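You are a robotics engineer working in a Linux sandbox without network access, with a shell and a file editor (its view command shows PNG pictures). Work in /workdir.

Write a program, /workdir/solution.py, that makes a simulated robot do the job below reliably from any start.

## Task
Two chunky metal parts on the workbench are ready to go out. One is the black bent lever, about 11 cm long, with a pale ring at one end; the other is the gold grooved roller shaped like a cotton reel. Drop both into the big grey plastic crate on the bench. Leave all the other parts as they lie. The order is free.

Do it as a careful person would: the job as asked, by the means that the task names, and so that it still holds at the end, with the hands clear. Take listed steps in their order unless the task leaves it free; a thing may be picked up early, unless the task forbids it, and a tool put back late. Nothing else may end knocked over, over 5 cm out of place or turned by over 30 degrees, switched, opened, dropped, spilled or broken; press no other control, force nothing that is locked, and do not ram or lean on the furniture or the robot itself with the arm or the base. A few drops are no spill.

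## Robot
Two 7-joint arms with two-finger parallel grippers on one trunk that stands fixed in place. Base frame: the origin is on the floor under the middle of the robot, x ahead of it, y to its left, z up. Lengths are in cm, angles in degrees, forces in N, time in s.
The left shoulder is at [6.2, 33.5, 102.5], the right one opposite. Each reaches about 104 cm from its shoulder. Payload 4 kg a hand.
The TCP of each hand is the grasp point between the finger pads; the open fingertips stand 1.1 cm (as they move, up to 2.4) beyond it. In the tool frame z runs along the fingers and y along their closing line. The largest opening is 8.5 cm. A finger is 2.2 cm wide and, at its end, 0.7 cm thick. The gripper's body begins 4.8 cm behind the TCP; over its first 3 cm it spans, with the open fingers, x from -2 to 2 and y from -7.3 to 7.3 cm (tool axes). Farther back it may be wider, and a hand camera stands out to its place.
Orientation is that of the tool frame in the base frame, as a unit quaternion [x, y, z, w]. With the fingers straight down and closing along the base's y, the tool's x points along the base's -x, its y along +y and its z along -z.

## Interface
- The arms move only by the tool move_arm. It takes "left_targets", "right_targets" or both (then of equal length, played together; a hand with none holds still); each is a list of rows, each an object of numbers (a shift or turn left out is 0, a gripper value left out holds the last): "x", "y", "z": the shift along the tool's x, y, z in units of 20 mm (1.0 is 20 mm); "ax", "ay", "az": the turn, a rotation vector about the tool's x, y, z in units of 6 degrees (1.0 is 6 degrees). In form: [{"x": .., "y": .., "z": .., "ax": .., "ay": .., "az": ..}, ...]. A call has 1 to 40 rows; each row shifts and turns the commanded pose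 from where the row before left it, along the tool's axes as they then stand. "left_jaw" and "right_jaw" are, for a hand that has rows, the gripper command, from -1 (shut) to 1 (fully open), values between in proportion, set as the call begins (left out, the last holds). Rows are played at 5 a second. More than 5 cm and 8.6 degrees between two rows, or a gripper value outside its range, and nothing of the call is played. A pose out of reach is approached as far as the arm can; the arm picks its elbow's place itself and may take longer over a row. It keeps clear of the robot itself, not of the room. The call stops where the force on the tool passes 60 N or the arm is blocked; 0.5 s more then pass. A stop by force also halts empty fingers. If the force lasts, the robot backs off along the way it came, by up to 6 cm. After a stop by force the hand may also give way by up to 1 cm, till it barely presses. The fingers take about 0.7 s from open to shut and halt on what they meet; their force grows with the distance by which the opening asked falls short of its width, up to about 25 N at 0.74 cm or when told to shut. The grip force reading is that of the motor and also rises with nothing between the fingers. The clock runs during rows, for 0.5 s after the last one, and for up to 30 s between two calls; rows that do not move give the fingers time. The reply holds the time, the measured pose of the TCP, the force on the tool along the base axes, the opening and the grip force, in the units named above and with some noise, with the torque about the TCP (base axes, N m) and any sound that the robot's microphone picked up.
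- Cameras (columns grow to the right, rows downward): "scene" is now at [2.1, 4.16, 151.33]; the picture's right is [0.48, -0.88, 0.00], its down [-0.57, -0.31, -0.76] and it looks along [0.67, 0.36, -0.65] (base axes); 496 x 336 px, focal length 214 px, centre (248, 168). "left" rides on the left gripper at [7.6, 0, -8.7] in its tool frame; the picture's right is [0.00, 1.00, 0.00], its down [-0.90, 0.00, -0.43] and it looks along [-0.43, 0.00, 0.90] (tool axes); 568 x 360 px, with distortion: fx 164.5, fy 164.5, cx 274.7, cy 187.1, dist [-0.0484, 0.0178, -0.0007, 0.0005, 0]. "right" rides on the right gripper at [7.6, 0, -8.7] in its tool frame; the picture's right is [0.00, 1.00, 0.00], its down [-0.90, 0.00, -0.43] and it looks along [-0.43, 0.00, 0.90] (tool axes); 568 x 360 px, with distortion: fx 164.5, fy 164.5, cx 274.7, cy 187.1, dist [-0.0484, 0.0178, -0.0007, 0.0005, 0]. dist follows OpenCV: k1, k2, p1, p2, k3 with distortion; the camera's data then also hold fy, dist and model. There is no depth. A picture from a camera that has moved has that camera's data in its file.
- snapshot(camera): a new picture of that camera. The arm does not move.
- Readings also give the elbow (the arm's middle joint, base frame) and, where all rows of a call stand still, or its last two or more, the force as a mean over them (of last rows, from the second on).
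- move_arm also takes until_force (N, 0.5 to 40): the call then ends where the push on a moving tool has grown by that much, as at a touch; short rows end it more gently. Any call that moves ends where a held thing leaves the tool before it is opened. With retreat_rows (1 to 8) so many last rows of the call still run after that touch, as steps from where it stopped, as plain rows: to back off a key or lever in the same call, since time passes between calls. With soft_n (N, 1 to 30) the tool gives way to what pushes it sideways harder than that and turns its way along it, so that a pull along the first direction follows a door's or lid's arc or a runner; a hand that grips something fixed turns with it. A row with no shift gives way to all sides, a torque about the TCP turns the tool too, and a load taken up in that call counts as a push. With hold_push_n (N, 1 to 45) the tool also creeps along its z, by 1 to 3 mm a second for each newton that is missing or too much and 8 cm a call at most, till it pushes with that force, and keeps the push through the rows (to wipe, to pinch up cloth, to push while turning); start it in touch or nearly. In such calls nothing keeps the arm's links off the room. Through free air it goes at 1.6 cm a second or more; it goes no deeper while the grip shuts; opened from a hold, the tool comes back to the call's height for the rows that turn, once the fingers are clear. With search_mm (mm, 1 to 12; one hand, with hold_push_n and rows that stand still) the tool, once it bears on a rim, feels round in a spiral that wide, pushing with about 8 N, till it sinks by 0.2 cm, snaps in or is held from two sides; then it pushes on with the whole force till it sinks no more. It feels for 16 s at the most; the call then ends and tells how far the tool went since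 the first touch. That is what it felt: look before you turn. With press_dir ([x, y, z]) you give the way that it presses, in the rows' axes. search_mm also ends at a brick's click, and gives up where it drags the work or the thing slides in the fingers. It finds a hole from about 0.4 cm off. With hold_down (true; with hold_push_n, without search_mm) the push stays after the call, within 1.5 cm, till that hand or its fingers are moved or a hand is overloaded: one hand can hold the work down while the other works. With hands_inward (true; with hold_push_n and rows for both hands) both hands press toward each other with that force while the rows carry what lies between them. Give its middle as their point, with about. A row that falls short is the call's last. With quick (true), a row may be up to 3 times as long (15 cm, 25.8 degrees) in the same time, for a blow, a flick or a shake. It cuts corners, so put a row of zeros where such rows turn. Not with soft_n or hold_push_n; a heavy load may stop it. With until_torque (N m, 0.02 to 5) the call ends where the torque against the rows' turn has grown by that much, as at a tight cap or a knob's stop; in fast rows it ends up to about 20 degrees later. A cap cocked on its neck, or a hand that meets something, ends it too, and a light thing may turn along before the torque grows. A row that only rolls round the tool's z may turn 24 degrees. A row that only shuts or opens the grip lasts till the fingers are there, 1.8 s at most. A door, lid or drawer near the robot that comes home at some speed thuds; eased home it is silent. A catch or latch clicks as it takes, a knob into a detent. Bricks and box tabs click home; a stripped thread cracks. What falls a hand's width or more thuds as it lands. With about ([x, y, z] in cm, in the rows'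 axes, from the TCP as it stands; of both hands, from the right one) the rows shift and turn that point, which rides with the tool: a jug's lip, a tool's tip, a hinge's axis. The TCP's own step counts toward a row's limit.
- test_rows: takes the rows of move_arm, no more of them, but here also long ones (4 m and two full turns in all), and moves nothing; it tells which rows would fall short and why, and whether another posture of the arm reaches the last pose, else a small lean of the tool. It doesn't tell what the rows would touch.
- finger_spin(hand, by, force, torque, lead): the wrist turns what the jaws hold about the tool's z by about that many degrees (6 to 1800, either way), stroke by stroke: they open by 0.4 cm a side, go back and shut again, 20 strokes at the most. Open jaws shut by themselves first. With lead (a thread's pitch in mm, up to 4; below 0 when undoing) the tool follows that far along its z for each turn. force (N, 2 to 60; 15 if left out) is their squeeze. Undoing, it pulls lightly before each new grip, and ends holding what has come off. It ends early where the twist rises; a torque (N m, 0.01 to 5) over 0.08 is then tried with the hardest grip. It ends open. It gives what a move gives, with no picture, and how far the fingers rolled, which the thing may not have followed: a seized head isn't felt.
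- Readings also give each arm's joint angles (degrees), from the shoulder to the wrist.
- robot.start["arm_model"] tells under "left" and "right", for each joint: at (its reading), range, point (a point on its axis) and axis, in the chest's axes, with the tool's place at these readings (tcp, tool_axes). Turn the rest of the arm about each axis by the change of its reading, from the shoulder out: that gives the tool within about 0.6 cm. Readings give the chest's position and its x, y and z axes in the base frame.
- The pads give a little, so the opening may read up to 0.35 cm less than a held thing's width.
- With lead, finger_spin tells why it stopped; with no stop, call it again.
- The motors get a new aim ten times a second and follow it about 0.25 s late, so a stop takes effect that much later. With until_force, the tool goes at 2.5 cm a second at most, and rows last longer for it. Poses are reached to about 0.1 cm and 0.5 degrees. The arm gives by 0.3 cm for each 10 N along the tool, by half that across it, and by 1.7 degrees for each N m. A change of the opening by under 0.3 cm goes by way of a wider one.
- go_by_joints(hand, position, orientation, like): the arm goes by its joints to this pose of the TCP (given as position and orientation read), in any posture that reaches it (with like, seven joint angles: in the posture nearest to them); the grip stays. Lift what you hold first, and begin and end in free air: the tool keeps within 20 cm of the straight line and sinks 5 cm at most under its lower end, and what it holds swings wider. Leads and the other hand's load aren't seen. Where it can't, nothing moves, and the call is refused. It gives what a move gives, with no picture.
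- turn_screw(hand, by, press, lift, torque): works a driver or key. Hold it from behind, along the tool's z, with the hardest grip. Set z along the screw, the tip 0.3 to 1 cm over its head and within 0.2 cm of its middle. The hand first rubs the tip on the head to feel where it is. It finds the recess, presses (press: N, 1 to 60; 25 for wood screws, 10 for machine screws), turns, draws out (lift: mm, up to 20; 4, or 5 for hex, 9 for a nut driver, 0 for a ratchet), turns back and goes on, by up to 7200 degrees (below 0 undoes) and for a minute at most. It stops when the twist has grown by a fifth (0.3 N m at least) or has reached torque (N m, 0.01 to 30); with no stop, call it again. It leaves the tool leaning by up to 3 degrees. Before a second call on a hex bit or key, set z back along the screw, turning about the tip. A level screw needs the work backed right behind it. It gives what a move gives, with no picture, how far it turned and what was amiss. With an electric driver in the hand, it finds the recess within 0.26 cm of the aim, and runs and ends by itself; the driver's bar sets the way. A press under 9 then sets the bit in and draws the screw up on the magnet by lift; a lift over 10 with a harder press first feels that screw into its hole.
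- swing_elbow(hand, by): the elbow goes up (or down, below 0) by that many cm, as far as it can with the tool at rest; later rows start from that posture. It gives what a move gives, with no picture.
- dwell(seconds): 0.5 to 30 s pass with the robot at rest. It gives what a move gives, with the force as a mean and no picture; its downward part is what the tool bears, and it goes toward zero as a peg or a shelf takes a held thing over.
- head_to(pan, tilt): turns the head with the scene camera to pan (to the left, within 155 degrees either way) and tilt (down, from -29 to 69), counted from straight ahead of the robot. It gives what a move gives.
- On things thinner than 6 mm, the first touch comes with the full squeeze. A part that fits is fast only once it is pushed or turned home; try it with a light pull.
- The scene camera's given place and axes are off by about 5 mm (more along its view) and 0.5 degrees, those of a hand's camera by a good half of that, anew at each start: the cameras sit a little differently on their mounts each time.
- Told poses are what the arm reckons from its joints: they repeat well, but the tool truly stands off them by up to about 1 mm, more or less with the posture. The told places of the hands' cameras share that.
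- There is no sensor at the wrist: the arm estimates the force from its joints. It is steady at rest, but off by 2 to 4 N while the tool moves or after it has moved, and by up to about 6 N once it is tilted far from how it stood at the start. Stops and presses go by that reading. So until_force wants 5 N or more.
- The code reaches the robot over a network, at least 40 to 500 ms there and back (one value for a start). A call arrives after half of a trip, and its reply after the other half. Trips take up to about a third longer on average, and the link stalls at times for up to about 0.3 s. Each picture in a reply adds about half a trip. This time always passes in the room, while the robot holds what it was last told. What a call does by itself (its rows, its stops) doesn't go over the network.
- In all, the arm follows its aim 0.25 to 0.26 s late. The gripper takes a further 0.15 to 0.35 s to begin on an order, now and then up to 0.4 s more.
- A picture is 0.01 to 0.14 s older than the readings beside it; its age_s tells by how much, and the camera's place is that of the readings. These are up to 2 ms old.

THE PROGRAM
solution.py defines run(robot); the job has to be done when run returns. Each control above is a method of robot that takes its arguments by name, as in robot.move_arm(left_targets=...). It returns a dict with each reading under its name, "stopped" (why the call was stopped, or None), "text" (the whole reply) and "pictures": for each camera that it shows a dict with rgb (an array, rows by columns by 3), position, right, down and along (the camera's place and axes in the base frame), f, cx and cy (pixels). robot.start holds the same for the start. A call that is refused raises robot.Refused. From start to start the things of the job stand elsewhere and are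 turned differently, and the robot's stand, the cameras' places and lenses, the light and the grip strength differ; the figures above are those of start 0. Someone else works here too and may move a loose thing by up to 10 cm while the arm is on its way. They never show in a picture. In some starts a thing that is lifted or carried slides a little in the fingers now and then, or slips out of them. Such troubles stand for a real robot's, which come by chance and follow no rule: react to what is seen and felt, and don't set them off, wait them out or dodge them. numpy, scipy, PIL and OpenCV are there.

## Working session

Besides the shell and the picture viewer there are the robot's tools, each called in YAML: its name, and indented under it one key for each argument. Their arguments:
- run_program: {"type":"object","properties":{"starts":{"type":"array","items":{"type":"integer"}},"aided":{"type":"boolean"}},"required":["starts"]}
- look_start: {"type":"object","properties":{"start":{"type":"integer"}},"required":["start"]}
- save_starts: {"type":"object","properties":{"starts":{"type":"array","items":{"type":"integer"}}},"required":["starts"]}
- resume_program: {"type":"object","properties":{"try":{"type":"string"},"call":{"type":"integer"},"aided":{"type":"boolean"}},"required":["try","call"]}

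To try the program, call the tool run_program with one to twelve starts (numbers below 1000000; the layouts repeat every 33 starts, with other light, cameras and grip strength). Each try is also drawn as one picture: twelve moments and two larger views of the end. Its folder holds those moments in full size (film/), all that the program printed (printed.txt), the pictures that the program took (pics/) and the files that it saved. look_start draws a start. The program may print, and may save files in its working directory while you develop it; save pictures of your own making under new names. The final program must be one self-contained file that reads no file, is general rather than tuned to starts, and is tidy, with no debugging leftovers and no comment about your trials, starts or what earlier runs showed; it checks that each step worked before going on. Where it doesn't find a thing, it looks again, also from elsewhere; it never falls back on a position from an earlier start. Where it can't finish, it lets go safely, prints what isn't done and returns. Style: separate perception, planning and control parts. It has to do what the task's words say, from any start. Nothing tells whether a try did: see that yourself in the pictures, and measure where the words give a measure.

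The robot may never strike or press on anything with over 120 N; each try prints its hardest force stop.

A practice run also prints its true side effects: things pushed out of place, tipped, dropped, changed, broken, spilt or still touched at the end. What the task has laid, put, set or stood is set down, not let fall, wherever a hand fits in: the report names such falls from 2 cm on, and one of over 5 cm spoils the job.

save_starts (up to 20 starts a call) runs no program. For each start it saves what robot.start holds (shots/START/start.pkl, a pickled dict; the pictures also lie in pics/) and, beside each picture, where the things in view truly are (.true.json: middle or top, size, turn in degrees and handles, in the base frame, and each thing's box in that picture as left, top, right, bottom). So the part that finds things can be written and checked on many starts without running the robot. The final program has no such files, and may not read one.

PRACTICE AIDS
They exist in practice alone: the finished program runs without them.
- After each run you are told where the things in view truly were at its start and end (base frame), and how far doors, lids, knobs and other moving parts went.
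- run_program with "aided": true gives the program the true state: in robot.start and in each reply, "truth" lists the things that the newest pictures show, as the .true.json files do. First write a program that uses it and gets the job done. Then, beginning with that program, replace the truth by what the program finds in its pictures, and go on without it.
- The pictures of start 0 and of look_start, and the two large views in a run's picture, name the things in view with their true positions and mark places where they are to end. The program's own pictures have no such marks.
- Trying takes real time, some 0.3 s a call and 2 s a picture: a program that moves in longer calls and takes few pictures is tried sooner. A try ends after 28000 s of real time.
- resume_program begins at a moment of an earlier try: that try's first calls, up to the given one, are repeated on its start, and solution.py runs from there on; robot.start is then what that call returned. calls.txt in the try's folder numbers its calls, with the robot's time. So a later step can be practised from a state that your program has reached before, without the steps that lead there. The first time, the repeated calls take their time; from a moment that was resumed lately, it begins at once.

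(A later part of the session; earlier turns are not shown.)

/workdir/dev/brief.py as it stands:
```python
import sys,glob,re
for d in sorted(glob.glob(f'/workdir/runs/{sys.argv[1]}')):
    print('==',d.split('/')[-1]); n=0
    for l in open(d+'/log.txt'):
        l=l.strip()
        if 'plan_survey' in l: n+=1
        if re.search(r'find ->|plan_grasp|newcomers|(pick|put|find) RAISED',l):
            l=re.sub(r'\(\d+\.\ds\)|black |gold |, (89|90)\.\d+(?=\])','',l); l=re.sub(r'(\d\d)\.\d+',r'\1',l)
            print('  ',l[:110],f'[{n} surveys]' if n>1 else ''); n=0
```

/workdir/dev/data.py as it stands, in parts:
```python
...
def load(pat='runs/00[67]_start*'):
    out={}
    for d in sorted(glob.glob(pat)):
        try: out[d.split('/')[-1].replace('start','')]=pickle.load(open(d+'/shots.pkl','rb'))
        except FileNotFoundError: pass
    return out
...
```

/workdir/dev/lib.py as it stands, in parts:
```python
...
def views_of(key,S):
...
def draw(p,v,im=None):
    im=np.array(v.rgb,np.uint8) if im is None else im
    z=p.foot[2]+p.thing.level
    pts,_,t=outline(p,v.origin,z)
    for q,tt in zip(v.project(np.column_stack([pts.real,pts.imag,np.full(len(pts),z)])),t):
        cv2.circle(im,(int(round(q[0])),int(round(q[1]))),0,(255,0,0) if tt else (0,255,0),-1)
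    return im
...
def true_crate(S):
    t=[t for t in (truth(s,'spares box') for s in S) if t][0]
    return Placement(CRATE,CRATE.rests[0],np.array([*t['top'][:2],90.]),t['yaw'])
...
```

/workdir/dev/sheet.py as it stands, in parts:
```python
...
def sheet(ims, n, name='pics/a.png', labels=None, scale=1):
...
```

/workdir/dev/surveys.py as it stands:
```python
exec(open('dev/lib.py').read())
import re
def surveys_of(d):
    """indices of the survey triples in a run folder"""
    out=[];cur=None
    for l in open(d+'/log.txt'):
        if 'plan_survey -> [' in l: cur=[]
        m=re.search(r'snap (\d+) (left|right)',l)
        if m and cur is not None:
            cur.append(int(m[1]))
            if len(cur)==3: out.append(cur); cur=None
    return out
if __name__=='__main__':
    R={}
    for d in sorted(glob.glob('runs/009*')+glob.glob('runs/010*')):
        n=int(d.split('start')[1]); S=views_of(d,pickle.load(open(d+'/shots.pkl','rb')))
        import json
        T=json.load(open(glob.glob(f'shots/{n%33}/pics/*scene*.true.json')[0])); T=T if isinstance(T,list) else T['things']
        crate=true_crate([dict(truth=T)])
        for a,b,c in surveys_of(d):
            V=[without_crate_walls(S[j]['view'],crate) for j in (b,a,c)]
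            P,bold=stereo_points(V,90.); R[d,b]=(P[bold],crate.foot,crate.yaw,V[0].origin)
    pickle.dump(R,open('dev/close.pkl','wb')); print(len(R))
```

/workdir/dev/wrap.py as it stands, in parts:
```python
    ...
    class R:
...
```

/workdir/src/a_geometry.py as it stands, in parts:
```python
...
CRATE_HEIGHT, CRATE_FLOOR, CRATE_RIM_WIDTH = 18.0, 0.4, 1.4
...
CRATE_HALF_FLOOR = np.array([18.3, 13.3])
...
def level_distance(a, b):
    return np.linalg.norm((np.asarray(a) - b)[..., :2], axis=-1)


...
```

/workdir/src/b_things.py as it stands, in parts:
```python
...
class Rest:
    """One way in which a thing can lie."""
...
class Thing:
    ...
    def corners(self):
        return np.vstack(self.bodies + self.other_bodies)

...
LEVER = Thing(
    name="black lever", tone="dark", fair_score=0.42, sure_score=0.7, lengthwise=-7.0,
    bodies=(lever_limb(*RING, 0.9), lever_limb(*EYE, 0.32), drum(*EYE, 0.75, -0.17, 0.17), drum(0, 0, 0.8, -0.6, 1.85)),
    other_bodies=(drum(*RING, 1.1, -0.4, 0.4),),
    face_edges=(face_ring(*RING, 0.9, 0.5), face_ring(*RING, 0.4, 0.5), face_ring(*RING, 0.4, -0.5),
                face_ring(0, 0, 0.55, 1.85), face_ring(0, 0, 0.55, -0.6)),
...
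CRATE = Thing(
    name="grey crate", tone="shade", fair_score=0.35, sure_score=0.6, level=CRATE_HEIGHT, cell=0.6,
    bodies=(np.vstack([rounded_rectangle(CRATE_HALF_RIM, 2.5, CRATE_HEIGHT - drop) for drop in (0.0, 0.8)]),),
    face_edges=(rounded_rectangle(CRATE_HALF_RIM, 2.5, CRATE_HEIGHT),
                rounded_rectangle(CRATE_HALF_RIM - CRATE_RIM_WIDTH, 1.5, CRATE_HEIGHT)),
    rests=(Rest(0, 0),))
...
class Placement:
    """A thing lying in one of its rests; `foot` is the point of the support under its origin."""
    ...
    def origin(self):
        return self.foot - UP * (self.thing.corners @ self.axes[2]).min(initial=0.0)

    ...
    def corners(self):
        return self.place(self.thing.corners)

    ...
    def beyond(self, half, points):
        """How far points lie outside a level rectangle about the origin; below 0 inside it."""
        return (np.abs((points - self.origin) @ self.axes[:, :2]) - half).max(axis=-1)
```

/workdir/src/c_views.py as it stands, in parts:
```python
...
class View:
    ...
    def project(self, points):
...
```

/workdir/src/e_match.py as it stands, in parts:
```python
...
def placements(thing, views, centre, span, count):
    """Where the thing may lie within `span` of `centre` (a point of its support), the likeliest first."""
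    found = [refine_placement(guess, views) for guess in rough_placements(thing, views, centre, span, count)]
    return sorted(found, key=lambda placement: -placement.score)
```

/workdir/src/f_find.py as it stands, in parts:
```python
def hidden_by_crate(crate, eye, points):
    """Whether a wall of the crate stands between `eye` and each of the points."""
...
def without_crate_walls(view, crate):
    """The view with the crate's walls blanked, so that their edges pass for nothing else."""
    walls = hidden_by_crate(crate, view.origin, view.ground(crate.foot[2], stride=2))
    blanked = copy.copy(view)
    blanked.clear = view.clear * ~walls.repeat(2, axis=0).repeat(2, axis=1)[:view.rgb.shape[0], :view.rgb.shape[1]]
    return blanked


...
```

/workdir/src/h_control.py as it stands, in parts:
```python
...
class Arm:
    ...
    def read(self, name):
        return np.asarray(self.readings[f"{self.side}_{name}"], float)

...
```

View /workdir/pics/t172.png

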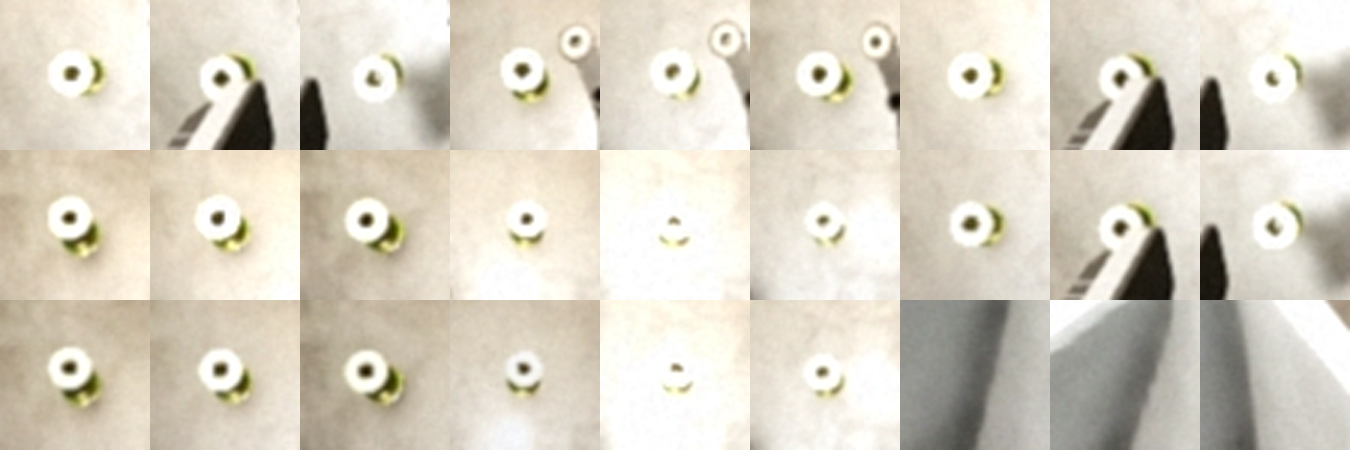

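```bash
cd /workdir && python dev/brief.py '019_start1[67][19]' ; grep -v 'refine <\|move_arm\|go_by\|swing\|snap' runs/019_start171/log.txt | cut -c1-230 | sed -n '3,60p'; grep -h -B3 -A1 'left the tool' runs/019_start1{69,71,77,79,80}/log.txt | grep -v refine | cut -c1-200 | head -70
```

```text
== 019_start169
   57 find -> <lever [81, -3.43] yaw 0 r-15 s0.85>  
   57 plan_grasp -> <right <[80, -3.2, 92] h-6 l27> w2.61>  
   75 pick RAISED it slipped as it was lifted 
   84 find -> <lever [80, -3.27] yaw 4 r-15 s0.83>  
   84 plan_grasp -> <right <[79, -3.1, 92] h-3 l24> w2.61>  
   105 put RAISED stopped in row 11 (right hand): the held thing left the tool; the commanded pose is now the mea 
   124 newcomers -> [[111, 27], [106, 27], [111, 28]]  
   220 find -> None  [7 surveys]
   235 find RAISED the arm fell short 
   242 find RAISED the arm fell short 
   248 find RAISED the arm fell short 
   270 find -> <roller [69, -15] yaw 0 r0 s0.92>  
   270 plan_grasp -> <left <[68, -15, 92] h-40 l21> w2.69>  
   292 put RAISED stopped in row 11 (left hand): the held thing left the tool; the commanded pose is now the meas 
   315 find -> <roller [59, 4.19] yaw 309 r90 s0.81>  [2 surveys]
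   315 plan_grasp -> <right <[59, 3.3, 92] h89 l42> w3.34>  
   336 pick RAISED it slipped as it was lifted 
   354 find -> <roller [61, 4.49] yaw 0 r0 s0.80>  
   354 plan_grasp -> <right <[61, 3.6, 92] h90 l45> w2.70>  
   375 pick RAISED it slipped as it was lifted 
   394 find -> <roller [61, 2.59] yaw 0 r0 s0.80>  
   394 plan_grasp -> <right <[61, 1.7, 92] h90 l33> w2.70>  
   415 pick RAISED it slipped as it was lifted 
   434 find -> <roller [68, -0.89] yaw 0 r0 s0.88>  
   434 find -> <roller [68, -0.89] yaw 0 r0 s0.88>  
   434 plan_grasp -> <right <[67, -1.0, 92] h20 l9> w2.69>  
   474 find -> <roller [58, 26] yaw 0 r0 s0.87>  
   487 newcomers -> [[9.56, 27], [9.91, 29], [38, 67]]  
   497 find -> <lever [54, 8.74] yaw 11 r-15 s0.75>  
   497 plan_grasp -> None  
   547 newcomers -> [[9.71, 26], [101, -18], [10, 30]]  
   651 find -> None  [7 surveys]
== 019_start171
   67 find -> <lever [71, -8.16] yaw 1 r-15 s0.82>  
   67 plan_grasp -> <right <[71, -8.0, 92] h-6 l18> w2.61>  
   93 put RAISED stopped in row 11 (right hand): the held thing left the tool; the commanded pose is now the meas 
   117 newcomers -> [[49, 3.01], [47, 1.45], [45, -0.33]]  
   258 find -> None  [7 surveys]
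   273 find -> <roller [63, -27] yaw 0 r0 s0.81>  
   273 plan_grasp -> <left <[62, -27, 92] h-50 l27> w2.69>  
   318 find -> <roller [52, 15] yaw 0 r0 s0.93>  
   318 find -> <roller [52, 15] yaw 0 r0 s0.93>  
   331 newcomers -> [[49, 3.08], [49, 2.26], [49, 3.13]]  
   423 find -> <lever [48, 4.07] yaw 40 r-168 s0.70>  [6 surveys]
   423 plan_grasp -> <right <[47, 2.3, 92] h67 l51> w2.84>  
   440 pick RAISED it is no longer where it was 
   600 find -> None  [8 surveys]
== 019_start179
   63 find -> <lever [76, -2.95] yaw 1 r-15 s0.84>  
   63 plan_grasp -> <right <[76, -2.8, 92] h-6 l18> w2.61>  
   87 pick RAISED stopped in row 4 (right hand): the held thing left the tool; the commanded pose is now the meas 
   111 find -> <lever [72, -4.72] yaw 8 r-15 s0.79>  [2 surveys]
   111 plan_grasp -> <right <[72, -4.6, 92] h1 l12> w2.61>  
   128 pick RAISED the fingers met something on the way down 
   139 find -> <lever [72, -4.63] yaw 8 r-15 s0.76>  
   139 plan_grasp -> <right <[73, -4.3, 92] h21 l12> w2.56>  
   165 put RAISED stopped in row 10 (right hand): the held thing left the tool; the commanded pose is now the mea 
   196 find -> <lever [66, 32] yaw 82 r74 s0.48>  [2 surveys]
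   213 find -> <roller [65, -7.74] yaw 0 r0 s0.92>  
   213 plan_grasp -> <left <[65, -7.6, 92] h-30 l9> w2.70>  
   253 find -> <roller [53, 21] yaw 0 r0 s0.89>  
   253 find -> <roller [53, 21] yaw 0 r0 s0.89>  
   273 newcomers -> [[52, 8.8], [119, 49], [52, 7.79]]  
   299 find -> <lever [58, 8.46] yaw 24 r-15 s0.75>  [2 surveys]
   299 plan_grasp -> None  
   338 find -> <lever [52, 3.06] yaw 7 r-134 s0.81>  
   338 plan_grasp -> <right <[52, 2.6, 92] h32 l39> w3.60>  
   384 find -> <lever [53, 37] yaw 63 r-134 s0.87>  
  22.8    head_to right [30.6, -62.6, 128.5] open 8.51 F [-1.0, 2.0, 1.0] J [-46, -5, 4, 72, 0, 88, 0]  
  22.8 littered_spots -> [[71.87, -15.07, 90.0], [73.37, -63.57, 90.0]] (0.2s)
  56.7 plan_survey -> [right, [<[52.0, -20.6, 110.8] h16 l28>, <[57.8, -19.0, 110.8] h16 l28>, <[56.2, -13.2, 110.8] h16 l28>]] (0.1s)
  67.6 bench_height -> 89.99 (0.0s)
  67.6 sightings -> [<black lever [71.55, -8.16, 89.99] yaw 1 r-15 s0.82>, <black lever [89.39, 9.33, 89.99] yaw 4 r-15 s0.46>, <black lever [77.85, -21.36, 89.99] yaw 202 r74 s0.45>] (2.5s)
  67.6 sightings -> [<gold roller [63.21, -27.85, 89.99] yaw 0 r0 s0.82>] (0.3s)
  67.6 find -> <black lever [71.55, -8.16, 89.99] yaw 1 r-15 s0.82> (0.0s)
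  67.6 plan_grasp -> <right <[71.1, -8.0, 92.6] h-6 l18> w2.61> (0.1s)
  67.6    gaps tall 3.82 small 0.33 crowd 0.58
  78.2 check_place -> [0.07, 0.15, 0.0] (0.0s)
  85.6 touch_down -> -0.12 (0.0s)
  85.6 check_place -> [0.35, 0.0, 0.0] (0.0s)
  89.4 pick -> None (0.1s)
  89.4 plan_release -> <[52.0, 20.6, 93.0] h50 l20> (0.1s)
  89.4 plan_carry -> [<[60.8, -2.5, 115.8] h5 l18>, <[48.0, 15.9, 115.8] h50 l20>] (0.0s)
  93.6 carry RAISED stopped in row 11 (right hand): the held thing left the tool; the commanded pose is now the measured one
  93.6 put RAISED stopped in row 11 (right hand): the held thing left the tool; the commanded pose is now the measured one
  93.6 plan_survey -> [right, [<[33.6, 10.7, 116.7] h-9 l28>, <[39.6, 9.8, 116.7] h-9 l28>, <[40.6, 15.7, 116.7] h-9 l28>]] (0.1s)
 101.9 sightings -> [<black lever [66.22, -14.8, 89.99] yaw 282 r-168 s0.43>, <black lever [65.09, -19.31, 89.99] yaw 71 r74 s0.43>] (2.7s)
 117.5 newcomers -> [[49.46, 3.01, 89.99], [47.9, 1.45, 89.99], [45.96, -0.33, 89.99]] (0.9s)
 117.5 plan_survey -> [right, [<[32.1, -11.9, 110.7] h40 l28>, <[36.8, -8.0, 110.7] h40 l28>, <[32.9, -3.4, 110.7] h40 l28>]] (0.1s)
 131.5 sightings -> [] (2.5s)
 131.5 plan_survey -> [right, [<[66.3, -12.0, 110.4] h86 l44>, <[66.8, -6.0, 110.4] h86 l44>, <[72.8, -6.5, 110.4] h86 l44>]] (0.1s)
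 146.2 sightings -> [] (2.6s)
 146.2 plan_survey -> [left, [<[42.9, 29.7, 116.7] h-81 l28>, <[43.8, 23.8, 116.7] h-81 l28>, <[49.7, 24.7, 116.7] h-81 l28>]] (0.2s)
 171.1 sightings -> [] (2.2s)
 171.1 plan_survey -> [right, [<[57.9, -21.4, 110.7] h13 l28>, <[63.8, -20.0, 110.7] h13 l28>, <[62.4, -14.2, 110.7] h13 l28>]] (0.1s)
 193.6 sightings -> [<black lever [78.47, -21.26, 89.99] yaw 9 r100 s0.48>, <black lever [77.78, -21.41, 89.99] yaw 200 r74 s0.42>] (2.3s)
 193.6 plan_survey -> [right, [<[60.3, 8.4, 116.4] h71 l40>, <[62.2, 14.1, 116.4] h71 l40>, <[67.9, 12.2, 116.4] h71 l40>]] (0.2s)
 212.8 sightings -> [] (2.4s)
 212.8 plan_survey -> [left, [<[39.0, 59.0, 110.7] h-34 l28>, <[43.9, 55.6, 110.7] h-34 l28>, <[47.3, 60.6, 110.7] h-34 l28>]] (0.1s)
 236.9 sightings -> [<black lever [48.84, 43.87, 89.99] yaw 262 r100 s0.53>, <black lever [41.57, 44.16, 89.99] yaw 200 r74 s0.48>, <black lever [48.75, 44.23, 89.99] yaw 268 r74 s0.48>] (2.2s)
 236.9 plan_survey -> [left, [<[18.8, -4.1, 110.7] h34 l28>, <[23.8, -0.8, 110.7] h34 l28>, <[27.2, -5.8, 110.7] h34 l28>]] (0.1s)
 258.9 sightings -> [<black lever [49.33, 3.06, 89.99] yaw 163 r-134 s0.61>, <black lever [49.88, 3.23, 89.99] yaw 14 r-168 s0.57>, <black lever [38.89, 4.09, 89.99] yaw 158 r-168 s0.54>] (2.0s)
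 258.9 find -> None (37.4s)
 258.9 plan_survey -> [left, [<[49.2, -12.7, 110.7] h-47 l28>, <[53.3, -17.1, 110.7] h-47 l28>, <[57.6, -13.1, 110.7] h-47 l28>]] (0.1s)
 273.1 sightings -> [<gold roller [63.33, -27.94, 89.99] yaw 0 r0 s0.81>] (0.4s)
 273.1 find -> <gold roller [63.33, -27.94, 89.99] yaw 0 r0 s0.81> (2.6s)
 273.1 plan_grasp -> <left <[62.9, -27.4, 92.6] h-50 l27> w2.69> (0.1s)
 273.1    gaps tall 12.02 small 2.99 crowd 0.00
 281.4 check_place -> [-0.04, -0.11, 0.0] (0.1s)
 289.2 touch_down -> -0.09 (0.0s)
 289.2 check_place -> [0.08, 0.04, 0.0] (0.0s)
 293.1 pick -> None (0.2s)
 293.1 plan_release -> <[51.7, 16.2, 93.0] h-21 l20> (0.1s)
 293.1 plan_carry -> [<[51.1, -0.8, 112.8] h-35 l24>, <[45.6, 18.5, 112.8] h-21 l20>] (0.0s)
 296.8 crate_has_moved -> False (0.2s)
 296.8 carry -> <[51.7, 16.2, 93.0] h-21 l20> (0.4s)
 303.1 touch_down -> 0.31 (0.0s)
 306.4 put -> None (0.4s)
 306.4 plan_survey -> [left, [<[44.9, 35.7, 110.7] h-71 l28>, <[46.9, 30.0, 110.7] h-71 l28>, <[52.5, 32.0, 110.7] h-71 l28>]] (0.1s)
 318.8 sightings -> [<gold roller [52.16, 15.92, 90.39] yaw 0 r0 s0.93>, <gold roller [52.07, 16.2, 90.39] yaw 372 r90 s0.72>] (0.3s)
 318.8 find -> <gold roller [52.16, 15.92, 90.39] yaw 0 r0 s0.93> (2.2s)
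 318.8 find -> <gold roller [52.16, 15.92, 90.39] yaw 0 r0 s0.93> (0.0s)
 318.8 sightings -> [<black lever [62.46, 20.21, 89.99] yaw 273 r-134 s0.52>, <black lever [62.37, 10.07, 89.99] yaw 262 r-134 s0.49>, <black lever [62.87, 9.59, 89.99] yaw 86 r-15 s0.48>] (2.1s)
 331.7 newcomers -> [[49.44, 3.08, 89.99], [49.44, 2.26, 89.99], [49.06, 3.13, 89.99]] (1.0s)
 331.7 plan_survey -> [right, [<[33.9, -11.5, 110.7] h39 l28>, <[38.5, -7.8, 110.7] h39 l28>, <[42.3, -12.5, 110.7] h39 l28>]] (0.1s)
 345.1 sightings -> [] (2.4s)
  75.4    move_arm right [78.9, -2.7, 98.4] open 0.0 F [0.0, 1.0, -2.0] J [24, 60, -22, 29, 37, 73, -43]  
  75.4 pick RAISED it slipped as it was lifted
  75.4 plan_survey -> [right, [<[62.4, -11.1, 110.7] h22 l28>, <[68.0, -8.9, 110.7] h22 l28>, <[65.7, -3.3, 110.7] h22 l28>]] (0.1s)
  76.3    move_arm right [78.9, -2.6, 98.6] open 0.0 F [-0.0, 1.0, -0.0] J [24, 60, -22, 28, 37, 73, -43] stopped in row 1 (right hand): the held thing left the tool; the commanded pose is now the mea
  77.1    move_arm right [78.9, -2.7, 98.5] open 0.0 F [-1.0, 0.0, -2.0] J [24, 60, -22, 28, 37, 74, -43]  
--
 101.4 pick -> None (0.1s)
 101.4 plan_release -> <[61.1, 26.3, 93.0] h47 l25> (0.1s)
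 101.4 plan_carry -> [<[67.4, 2.1, 115.8] h7 l28>, <[55.7, 20.4, 115.8] h47 l27>] (0.1s)
 104.5    move_arm right [57.2, 17.7, 115.8] open 0.0 F [-3.0, 2.0, -1.0] J [37, 44, -34, 30, 31, 82, -12] stopped in row 11 (right hand): the held thing left the tool; the commanded pose is now the m
 105.3    move_arm right [57.4, 17.4, 115.7] open 0.0 F [0.0, -0.0, -2.0] J [36, 44, -34, 31, 31, 82, -12]  
 105.3 carry RAISED stopped in row 11 (right hand): the held thing left the tool; the commanded pose is now the measured one
 105.3 put RAISED stopped in row 11 (right hand): the held thing left the tool; the commanded pose is now the measured one
 105.3 plan_survey -> [right, [<[38.0, 10.4, 116.7] h20 l28>, <[43.7, 12.5, 116.7] h20 l28>, <[41.6, 18.1, 116.7] h20 l28>]] (0.1s)
--
 288.1 pick -> None (0.2s)
 288.1 plan_release -> <[61.0, 21.9, 93.0] h-12 l20> (0.1s)
 288.1 plan_carry -> [<[59.8, 2.9, 112.8] h-29 l22>, <[54.6, 23.2, 112.8] h-12 l20>] (0.0s)
 291.3    move_arm left [54.8, 22.3, 112.6] open 0.0 F [1.0, -3.0, 0.0] J [-2, 12, -18, 83, 4, 66, -3] stopped in row 11 (left hand): the held thing left the tool; the commanded pose is now the measur
 292.1    move_arm left [54.8, 22.3, 112.6] open 0.0 F [1.0, -3.0, 0.0] J [-2, 12, -18, 82, 4, 66, -4]  
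 292.1 carry RAISED stopped in row 11 (left hand): the held thing left the tool; the commanded pose is now the measured one
 292.1 put RAISED stopped in row 11 (left hand): the held thing left the tool; the commanded pose is now the measured one
 292.9    move_arm left [53.6, 22.6, 116.0] open 0.0 F [0.0, 0.0, -0.0] J [-2, 10, -18, 79, 4, 72, -3]  
--
 334.6    move_arm right [59.3, 3.5, 92.5] open 3.31 F [-0.0, -1.0, 1.0] J [11, 44, -10, 79, -43, 51, 98]  
 336.0    move_arm right [59.3, 0.0, 97.7] open 0.0 F [-1.0, 1.0, 1.0] J [7, 40, -10, 78, -42, 58, 96]  
 336.0 pick RAISED it slipped as it was lifted
 336.8    move_arm right [59.5, -0.0, 97.9] open 0.0 F [0.0, -2.0, 3.0] J [7, 40, -10, 78, -41, 58, 96] stopped in row 1 (right hand): the held thing left the tool; the commanded pose is now the measu
 337.6    move_arm right [59.3, 0.0, 97.7] open 0.0 F [-1.0, -1.0, 2.0] J [7, 40, -10, 78, -41, 58, 96]  
--
 374.2    move_arm right [61.3, 3.8, 92.5] open 2.65 F [-0.0, -0.0, 0.0] J [6, 48, -17, 75, -40, 51, 98]  
 375.6    move_arm right [61.3, 0.2, 97.6] open 0.0 F [-0.0, -1.0, 1.0] J [3, 44, -17, 74, -39, 58, 96]  
 375.6 pick RAISED it slipped as it was lifted
 376.3    move_arm right [61.4, 0.1, 97.8] open 0.0 F [0.0, -1.0, 3.0] J [2, 44, -17, 74, -38, 58, 96] stopped in row 1 (right hand): the held thing left the tool; the commanded pose is now the measur
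 377.1    move_arm right [61.2, 0.2, 97.6] open 0.0 F [0.0, -0.0, 1.0] J [2, 44, -17, 74, -38, 58, 96]  
--
 413.3    move_arm right [61.3, 1.9, 92.6] open 2.65 F [-0.0, 0.0, 1.0] J [9, 47, -18, 70, -22, 55, 81]  
 415.0    move_arm right [61.4, -0.9, 98.4] open 0.0 F [0.0, 1.0, 1.0] J [6, 43, -18, 67, -22, 62, 80]  
 415.0 pick RAISED it slipped as it was lifted
 415.9    move_arm right [61.6, -1.7, 99.6] open 0.0 F [1.0, -2.0, 7.0] J [5, 42, -19, 66, -21, 63, 79] stopped in row 2 (right hand): the held thing left the tool; the commanded pose is now the measu
 416.7    move_arm right [61.3, -1.4, 99.2] open 0.0 F [0.0, 1.0, 1.0] J [6, 42, -19, 67, -21, 64, 79]  
--
  89.4 pick -> None (0.1s)
  89.4 plan_release -> <[52.0, 20.6, 93.0] h50 l20> (0.1s)
  89.4 plan_carry -> [<[60.8, -2.5, 115.8] h5 l18>, <[48.0, 15.9, 115.8] h50 l20>] (0.0s)
  92.5    move_arm right [53.8, 7.6, 116.0] open 0.0 F [1.0, 1.0, 1.0] J [30, 34, -30, 45, 24, 86, -22] stopped in row 11 (right hand): the held thing left the tool; the commanded pose is now the meas
  93.6    move_arm right [54.0, 7.4, 116.0] open 0.0 F [1.0, 1.0, 1.0] J [30, 34, -30, 45, 24, 86, -22]  
  93.6 carry RAISED stopped in row 11 (right hand): the held thing left the tool; the commanded pose is now the measured one
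  93.6 put RAISED stopped in row 11 (right hand): the held thing left the tool; the commanded pose is now the measured one
  93.6 plan_survey -> [right, [<[33.6, 10.7, 116.7] h-9 l28>, <[39.6, 9.8, 116.7] h-9 l28>, <[40.6, 15.7, 116.7] h-9 l28>]] (0.1s)
--
  81.2 pick -> None (0.1s)
  81.2 plan_release -> <[56.2, 25.4, 92.9] h50 l20> (0.1s)
  81.2 plan_carry -> [<[65.8, 2.4, 115.7] h5 l25>, <[52.2, 20.7, 115.7] h50 l24>] (0.0s)
  84.2    move_arm right [57.7, 13.3, 115.8] open 0.0 F [-0.0, 2.0, -1.0] J [34, 42, -34, 34, 32, 85, -21] stopped in row 11 (right hand): the held thing left the tool; the commanded pose is now the m
  85.1    move_arm right [57.9, 12.9, 115.8] open 0.0 F [1.0, 1.0, 0.0] J [34, 42, -33, 34, 32, 85, -21]  
  85.1 carry RAISED stopped in row 11 (right hand): the held thing left the tool; the commanded pose is now the measured one
  85.1 put RAISED stopped in row 11 (right hand): the held thing left the tool; the commanded pose is now the measured one
  85.1 plan_survey -> [right, [<[38.2, 6.9, 116.7] h17 l28>, <[43.9, 8.7, 116.7] h17 l28>, <[42.2, 14.4, 116.7] h17 l28>]] (0.1s)
--
  81.7 check_place -> [0.11, -0.07, 0.0] (0.0s)
  83.5    move_arm right [76.2, -2.7, 92.8] open 2.38 F [0.0, 0.0, 3.0] J [22, 63, -24, 29, 33, 76, -41]  
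  86.0    move_arm right [74.8, -2.5, 98.7] open 0.0 F [1.0, 1.0, 0.0] J [24, 60, -24, 24, 32, 84, -39] stopped in row 4 (right hand): the held thing left the tool; the commanded pose is now the measu
  87.0    move_arm right [74.8, -2.5, 98.7] open 0.0 F [1.0, 1.0, -0.0] J [24, 60, -24, 24, 32, 84, -39] stopped in row 1 (right hand): the held thing left the tool; the commanded pose is now the meas
  87.0 pick RAISED stopped in row 4 (right hand): the held thing left the tool; the commanded pose is now the measured one
  87.0 plan_survey -> [right, [<[57.6, -11.2, 110.7] h23 l28>, <[63.1, -8.8, 110.7] h23 l28>, <[60.7, -3.3, 110.7] h23 l28>]] (0.1s)
--
 160.8 pick -> None (0.1s)
 160.8 plan_release -> <[53.8, 25.9, 93.0] h51 l20> (0.4s)
 160.8 plan_carry -> [<[61.4, 5.0, 115.8] h33 l21>, <[49.9, 21.1, 115.8] h51 l22>] (0.0s)
```

```bash
cd /workdir && grep 'grey crate' runs/019_start171/log.txt | head -2; cat > dev/t171.py <<'E'
exec(open('dev/surveys.py').read().split("if __name__")[0])
d='runs/019_start171'
S=views_of(d,pickle.load(open(d+'/shots.pkl','rb')))
import json
T=json.load(open(glob.glob(f'shots/6/pics/*scene*.true.json')[0])); T=T if isinstance(T,list) else T['things']
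crate=true_crate([dict(truth=T)]); print(crate.foot,crate.yaw)
foot=np.array([50.,2.9,90.0])
ims=[];lab=[]
for tri in surveys_of(d)[1:]:
    V=[S[j]['view'] for j in tri]
    if level_distance(V[1].origin,foot)>36 or hidden_by_crate(crate,V[1].origin,foot-[0,2,0]): continue
    W=[without_crate_walls(v,crate) for v in V]
    f=lambda P:[(p.foot[:2].round(1).tolist(),round(p.yaw),p.rest.roll,round(p.score,2)) for p in P[:2]]
    print(tri,V[1].origin.round(),f(placements(LEVER,W,foot,3,2)),'unmasked',f(placements(LEVER,V,foot,3,2)))
    v=V[1]
    q=np.rint(v.project(foot)).astype(int)
    for rgb in (v.rgb, v.rgb*np.dstack([W[1].clear*0+1,.6+.4*W[1].clear,.6+.4*W[1].clear])):
        im=cv2.copyMakeBorder(rgb.astype(np.uint8),40,40,40,40,0)
        q=np.clip(q,0,[567,359])
        ims.append(im[q[1]:q[1]+80,q[0]:q[0]+80]); lab.append(tri[1])
sheet(ims,6,'pics/t171.png',lab,2.6)
E
python dev/t171.py
```

```text
  22.8    refine <grey crate [48.37, 23.93, 90.0] yaw 270 r0 s0.78>
  22.8    refine <grey crate [43.42, 18.92, 90.0] yaw 180 r0 s0.44>
[49. 24. 90.] -90.0
[22, 23, 24] [ 39.  -6. 122.] [([50.1, 4.2], 11, 74, 0.57), ([50.6, 4.1], 182, -134, 0.57)] unmasked [([50.0, 4.2], 14, 74, 0.47), ([50.5, 4.0], 185, -134, 0.46)]
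[25, 26, 27] [ 67.  -7. 122.] [([50.2, 4.7], 343, 74, 0.53), ([49.7, 4.7], 348, 100, 0.48)] unmasked [([49.3, 4.6], 180, -134, 0.45), ([49.4, 4.9], 13, 74, 0.42)]
[31, 32, 33] [ 67. -20. 122.] [([50.6, 2.0], 22, -134, 0.41), ([49.6, 1.2], 219, -15, 0.36)] unmasked [([49.6, 5.0], 172, -134, 0.4), ([51.0, 1.6], 209, -15, 0.4)]
[40, 41, 42] [ 26.   1. 122.] [([48.1, 4.2], 44, -168, 0.73), ([48.7, 4.1], 178, -134, 0.62)] unmasked [([48.2, 3.8], 182, -134, 0.52), ([48.0, 4.0], 5, 74, 0.5)]
[43, 44, 45] [ 55. -19. 122.] [([51.4, 0.3], 186, -134, 0.28), ([51.1, 2.6], 193, -15, 0.27)] unmasked [([51.4, 0.3], 186, -134, 0.28), ([51.1, 2.6], 193, -15, 0.27)]
[53, 54, 55] [ 41.  -6. 122.] [([49.6, 4.4], 22, 74, 0.52), ([50.4, 4.1], 183, -134, 0.51)] unmasked [([50.3, 4.1], 186, -134, 0.44), ([47.6, 4.2], 17, -15, 0.4)]
[56, 57, 58] [ 65.  -7. 122.] [([50.2, 4.7], 344, 74, 0.54), ([49.8, 4.8], 348, 100, 0.5)] unmasked [([49.4, 4.6], 179, -134, 0.42), ([51.0, 0.8], 27, -15, 0.41)]
[62, 63, 64] [ 68. -23. 122.] [([52.5, 2.2], 70, 74, 0.31), ([52.8, 1.5], 110, 100, 0.3)] unmasked [([50.5, 5.2], 338, 100, 0.42), ([50.6, 4.9], 339, 74, 0.37)]
[68, 69, 70] [ 28.   2. 122.] [([48.4, 4.1], 41, -168, 0.71), ([48.7, 4.0], 177, -134, 0.65)] unmasked [([48.6, 3.6], 182, -134, 0.54), ([48.0, 3.9], 4, 74, 0.49)]
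[72, 73, 74] [ 40.  -4. 122.] [([50.4, 4.1], 182, -134, 0.55), ([49.8, 4.4], 18, 74, 0.52)] unmasked [([50.3, 4.1], 185, -134, 0.43), ([49.9, 4.3], 13, 74, 0.42)]
[78, 79, 80] [ 66.  -6. 122.] [([50.2, 4.7], 342, 74, 0.6), ([49.8, 4.6], 349, 100, 0.51)] unmasked [([49.4, 4.8], 12, 74, 0.42), ([49.4, 4.6], 181, -134, 0.42)]
[87, 88, 89] [ 67. -23. 122.] [([52.5, 1.4], 114, 100, 0.46), ([51.0, 1.7], 210, -15, 0.41)] unmasked [([51.0, 1.7], 210, -15, 0.44), ([49.6, 1.2], 221, -15, 0.42)]
[93, 94, 95] [ 44. -30. 122.] [([52.2, -0.3], 304, 100, 0.03), ([52.0, -0.5], 303, 74, 0.02)] unmasked [([52.2, -0.3], 304, 100, 0.03), ([52.0, -0.5], 303, 74, 0.02)]
```

View /workdir/pics/t171.png

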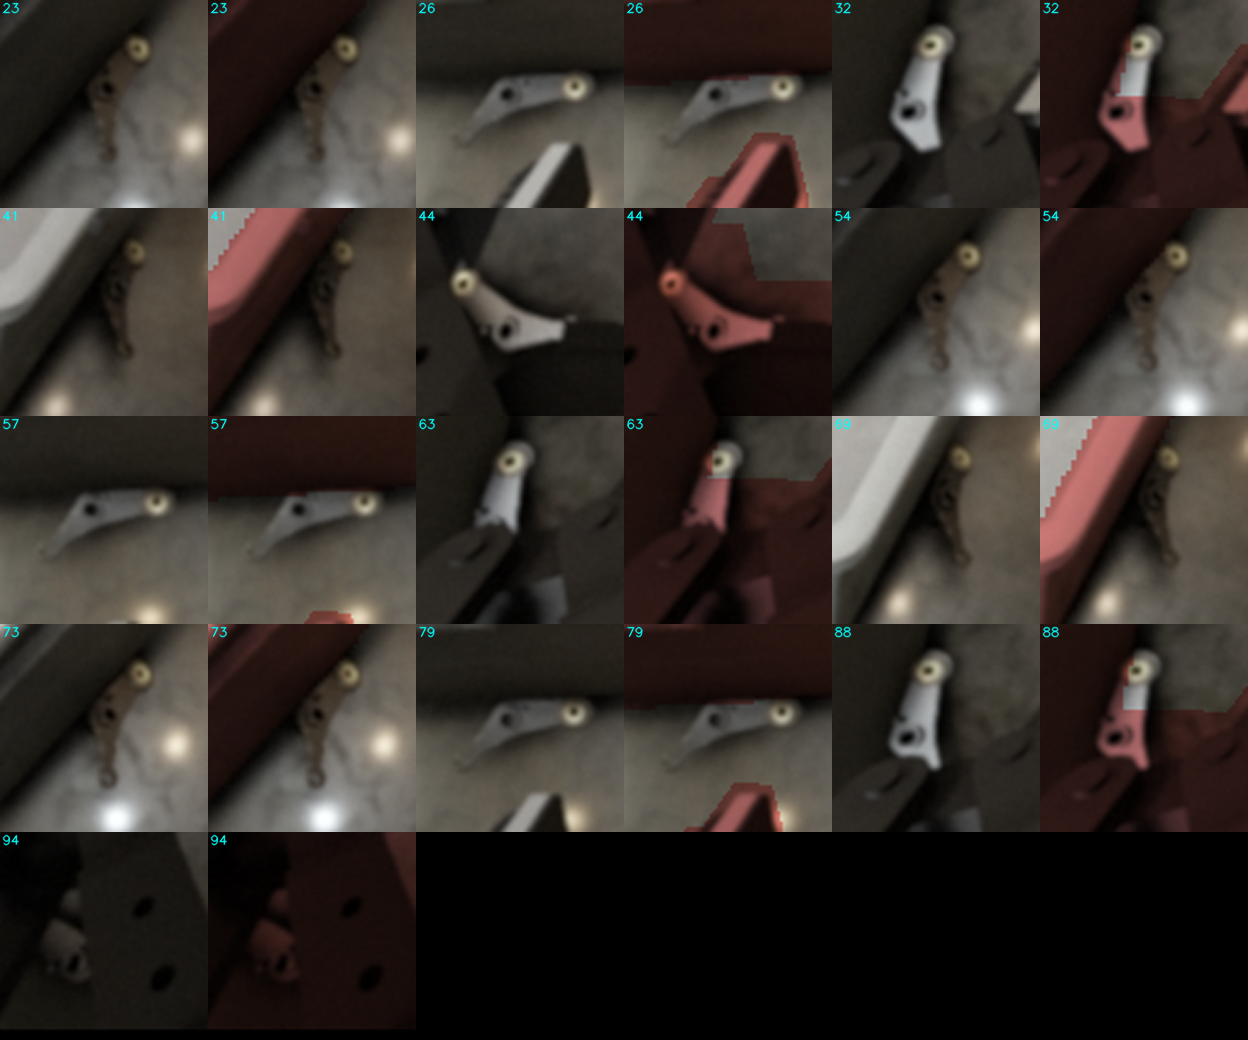

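```bash
cd /workdir && cat > dev/t171b.py <<'E'
exec(open('dev/surveys.py').read().split("if __name__")[0])
d='runs/019_start171'
S=views_of(d,pickle.load(open(d+'/shots.pkl','rb')))
crate=Placement(CRATE,CRATE.rests[0],np.array([49,24,90.]),90)
foot=np.array([50.,2.9,90.0])
com=np.array([.6,.45,.25])
def rest_for(roll):
    ps=np.arange(-25,26)
    h=[ (lambda R:(R[2]@com-(LEVER.corners@R[2]).min()))(Rotation.from_euler('xy',[roll,p],degrees=True).as_matrix()) for p in ps]
    return Rest(roll,int(ps[np.argmin(h)])),min(h)
print([(r.roll,r.pitch,round(h,2)) for r,h in map(rest_for,range(-180,180,15))])
L2=replace(LEVER,rests=tuple(rest_for(r)[0] for r in range(-180,180,15)))
ims=[];lab=[]
for tri in [[22,23,24],[25,26,27],[40,41,42],[53,54,55],[56,57,58],[68,69,70]]:
    V=[S[j]['view'] for j in tri]
    W=[without_crate_walls(v,crate) for v in V]
    f=lambda P:[(p.foot[:2].round(1).tolist(),round(p.yaw),p.rest.roll,round(p.score,2)) for p in P[:3]]
    t=time.time(); P=placements(L2,W,foot,5,1); Q=placements(L2,V,foot,5,1)
    print(tri,f(P),'\n     unmasked',f(Q),round(time.time()-t,1))
    v=V[1]
    q=np.rint(v.project(foot)).astype(int)
    for p in (P[0],Q[0]):
        im=cv2.copyMakeBorder(draw(p,v),40,40,40,40,0)
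        ims.append(im[q[1]:q[1]+80,q[0]:q[0]+80]); lab.append(tri[1])
sheet(ims,6,'pics/t171.png',lab,2.6)
E
python dev/t171b.py
```

```text
[(-180, 16, np.float64(1.59)), (-165, 13, np.float64(1.53)), (-150, 7, np.float64(1.49)), (-135, 1, np.float64(1.37)), (-120, 2, np.float64(1.64)), (-105, 2, np.float64(1.8)), (-90, 3, np.float64(1.85)), (-75, 2, np.float64(1.93)), (-60, 2, np.float64(1.89)), (-45, 1, np.float64(1.69)), (-30, 0, np.float64(1.39)), (-15, -1, np.float64(1.01)), (0, 0, np.float64(0.85)), (15, 4, np.float64(1.11)), (30, 6, np.float64(1.3)), (45, 8, np.float64(1.4)), (60, 10, np.float64(1.49)), (75, 12, np.float64(1.53)), (90, 13, np.float64(1.46)), (105, 13, np.float64(1.47)), (120, 16, np.float64(1.68)), (135, 18, np.float64(1.78)), (150, 19, np.float64(1.79)), (165, 18, np.float64(1.71))]
[22, 23, 24] [([47.2, 5.3], 173, -30, 0.62), ([47.3, 5.5], 173, -15, 0.61), ([47.1, 5.6], 174, 0, 0.61)] 
     unmasked [([50.3, 4.0], 184, -120, 0.46), ([44.2, 3.2], 167, 135, 0.43), ([45.8, 4.9], 350, -135, 0.43)] 3.6
[25, 26, 27] [([50.8, 1.0], 24, 0, 0.43), ([51.0, 0.7], 27, -15, 0.42), ([51.1, 0.7], 28, 30, 0.42)] 
     unmasked [([46.2, 4.3], 168, -165, 0.45), ([46.4, 4.5], 173, -150, 0.44), ([49.8, 4.7], 199, -75, 0.41)] 3.4
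[40, 41, 42] [([48.7, 4.1], 178, -135, 0.63), ([50.0, 3.6], 64, -60, 0.55), ([47.4, 3.9], 10, 45, 0.5)] 
     unmasked [([47.9, 4.0], 181, -120, 0.56), ([48.1, 3.8], 181, -135, 0.52), ([48.0, 4.0], 5, 75, 0.48)] 3.3
[53, 54, 55] [([46.8, 5.1], 174, -45, 0.64), ([46.8, 5.3], 176, -30, 0.62), ([46.8, 5.5], 177, -15, 0.61)] 
     unmasked [([44.4, 3.2], 166, 120, 0.48), ([44.3, 3.1], 164, 135, 0.45), ([49.4, 3.9], 24, 45, 0.43)] 3.3
[56, 57, 58] [([50.5, 1.5], 17, -105, 0.45), ([51.1, 0.8], 31, 45, 0.44), ([50.9, 0.7], 29, 15, 0.44)] 
     unmasked [([51.2, 0.7], 31, 30, 0.42), ([51.1, 0.7], 28, -15, 0.42), ([46.4, 4.4], 174, -150, 0.41)] 3.3
[68, 69, 70] [([48.3, 4.5], 31, 165, 0.69), ([48.7, 4.0], 176, -135, 0.65), ([50.0, 3.3], 63, -60, 0.6)] 
     unmasked [([48.1, 3.9], 182, -120, 0.57), ([48.6, 3.7], 181, -135, 0.53), ([48.0, 4.1], 180, -105, 0.48)] 3.4
```

View /workdir/pics/t171.png

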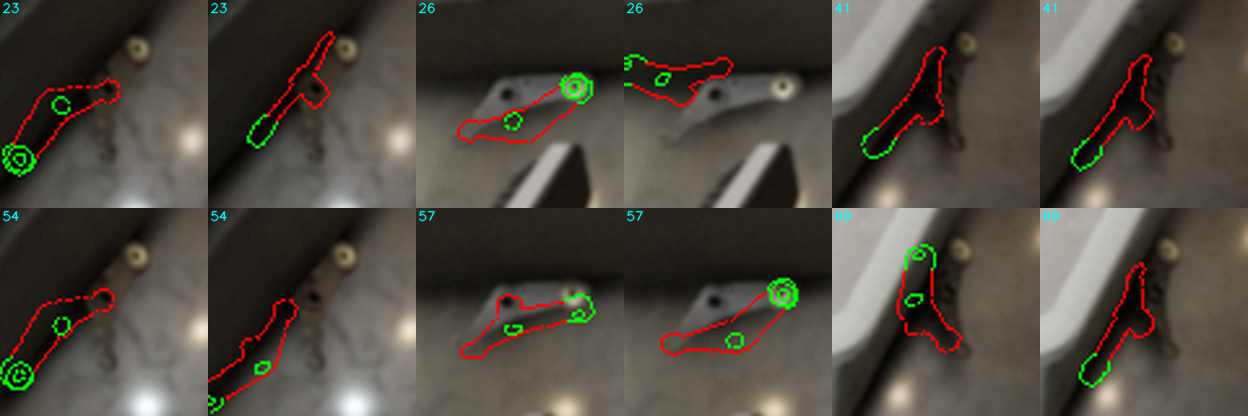

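```bash
cd /workdir && cat > dev/t171c.py <<'E'
exec(open('dev/t171b.py').read().split("print([(r.roll")[0])
L2=replace(LEVER,rests=tuple(rest_for(r)[0] for r in range(-180,180,15)))
ims=[];lab=[]
def wall_depth(p):
    c=p.corners; share=(c[:,2]-crate.foot[2])/CRATE_HEIGHT
    return (crate.beyond(CRATE_HALF_FLOOR,c)-share*1.0).min()
for tri in [[22,23,24],[25,26,27],[40,41,42],[53,54,55],[56,57,58],[68,69,70]]:
    V=[S[j]['view'] for j in tri]
    W=[without_crate_walls(v,crate) for v in V]
    f=lambda P:[(p.foot[:2].round(1).tolist(),round(p.yaw),p.rest.roll,round(p.score,2),round(float(wall_depth(p)),1)) for p in P[:3]]
    TONE_SHARE=1e-6
    t=time.time(); P=placements(L2,W,foot,5,2); Q=placements(L2,V,foot,5,2)
    print(tri,f(P),'\n     unmasked',f(Q),round(time.time()-t,1))
    P=[p for p in P if wall_depth(p)>-.5];Q=[p for p in Q if wall_depth(p)>-.5]
    print('   free',f(P),'\n     unmasked',f(Q),round(time.time()-t,1))
    v=V[1]
    q=np.rint(v.project(foot)).astype(int)
    for p in (P[0],Q[0]):
        im=cv2.copyMakeBorder(draw(p,v),40,40,40,40,0)
        ims.append(im[q[1]:q[1]+80,q[0]:q[0]+80]); lab.append(tri[1])
sheet(ims,6,'pics/t171.png',lab,2.6)
E
python dev/t171c.py
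```

```text
[22, 23, 24] [([49.8, 3.2], 351, 15, 0.48, -0.7), ([50.1, 2.9], 17, -165, 0.47, 1.2), ([49.8, 3.8], 343, 0, 0.47, -1.7)] 
     unmasked [([50.1, 2.9], 18, -165, 0.49, 1.2), ([49.8, 3.3], 351, 15, 0.42, -0.8), ([55.0, 2.2], 197, 105, 0.39, 1.4)] 4.6
   free [([50.1, 2.9], 17, -165, 0.47, 1.2), ([55.0, 2.2], 197, 105, 0.42, 1.3), ([55.0, 2.3], 199, 90, 0.4, 1.3)] 
     unmasked [([50.1, 2.9], 18, -165, 0.49, 1.2), ([55.0, 2.2], 197, 105, 0.39, 1.4), ([55.0, 2.4], 200, 90, 0.39, 1.2)] 4.7
[25, 26, 27] [([50.1, 3.2], 23, -165, 0.72, 0.5), ([50.0, 3.3], 21, -150, 0.69, 0.4), ([50.0, 3.4], 11, -135, 0.66, 0.3)] 
     unmasked [([50.1, 3.2], 23, -165, 0.74, 0.5), ([50.0, 3.3], 21, -150, 0.71, 0.4), ([50.0, 3.4], 11, -135, 0.69, 0.3)] 4.4
   free [([50.1, 3.2], 23, -165, 0.72, 0.5), ([50.0, 3.3], 21, -150, 0.69, 0.4), ([50.0, 3.4], 11, -135, 0.66, 0.3)] 
     unmasked [([50.1, 3.2], 23, -165, 0.74, 0.5), ([50.0, 3.3], 21, -150, 0.71, 0.4), ([50.0, 3.4], 11, -135, 0.69, 0.3)] 4.4
[40, 41, 42] [([50.1, 3.0], 17, -165, 0.51, 1.2), ([49.8, 3.5], 348, 15, 0.5, -1.1), ([49.8, 3.6], 347, 0, 0.48, -1.2)] 
     unmasked [([50.2, 3.1], 17, -165, 0.5, 1.1), ([49.8, 3.4], 352, 15, 0.41, -0.8), ([47.9, 4.0], 182, -120, 0.41, 0.1)] 4.8
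   free [([50.1, 3.0], 17, -165, 0.51, 1.2), ([48.6, 2.8], 161, -120, 0.46, 0.1), ([48.2, 3.0], 167, -135, 0.45, -0.0)] 
     unmasked [([50.2, 3.1], 17, -165, 0.5, 1.1), ([47.9, 4.0], 182, -120, 0.41, 0.1), ([49.9, 3.3], 14, -150, 0.4, 0.8)] 4.8
[53, 54, 55] [([44.3, 3.8], 168, 90, 0.54, -0.1), ([54.8, 4.7], -4, 105, 0.52, 0.1), ([45.5, 4.0], 352, -90, 0.49, -0.4)] 
     unmasked [([50.1, 2.9], 18, -165, 0.51, 1.2), ([50.0, 3.0], 21, -180, 0.45, 0.9), ([54.9, 2.4], 199, 75, 0.42, 1.2)] 5.0
   free [([44.3, 3.8], 168, 90, 0.54, -0.1), ([54.8, 4.7], -4, 105, 0.52, 0.1), ([45.5, 4.0], 352, -90, 0.49, -0.4)] 
     unmasked [([50.1, 2.9], 18, -165, 0.51, 1.2), ([50.0, 3.0], 21, -180, 0.45, 0.9), ([54.9, 2.4], 199, 75, 0.42, 1.2)] 5.0
[56, 57, 58] [([50.0, 3.2], 16, -150, 0.65, 0.9), ([50.0, 3.2], 23, -165, 0.65, 0.5), ([50.1, 4.0], 345, 30, 0.65, -1.6)] 
     unmasked [([50.0, 3.2], 23, -165, 0.68, 0.5), ([50.0, 3.4], 18, -150, 0.67, 0.6), ([49.9, 3.4], 12, -135, 0.64, 0.4)] 4.7
   free [([50.0, 3.2], 16, -150, 0.65, 0.9), ([50.0, 3.2], 23, -165, 0.65, 0.5), ([50.0, 3.4], 12, -135, 0.63, 0.4)] 
     unmasked [([50.0, 3.2], 23, -165, 0.68, 0.5), ([50.0, 3.4], 18, -150, 0.67, 0.6), ([49.9, 3.4], 12, -135, 0.64, 0.4)] 4.8
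[68, 69, 70] [([49.8, 3.2], 353, 15, 0.53, -0.5), ([50.2, 2.9], 17, -165, 0.53, 1.3), ([49.6, 3.4], 351, 30, 0.46, -0.6)] 
     unmasked [([50.2, 2.9], 18, -165, 0.52, 1.3), ([49.9, 3.2], 353, 15, 0.45, -0.5), ([50.0, 3.0], 14, -150, 0.43, 1.0)] 4.7
   free [([49.8, 3.2], 353, 15, 0.53, -0.5), ([50.2, 2.9], 17, -165, 0.53, 1.3), ([50.0, 3.0], 15, -150, 0.44, 1.1)] 
     unmasked [([50.2, 2.9], 18, -165, 0.52, 1.3), ([49.9, 3.2], 353, 15, 0.45, -0.5), ([50.0, 3.0], 14, -150, 0.43, 1.0)] 4.7
```

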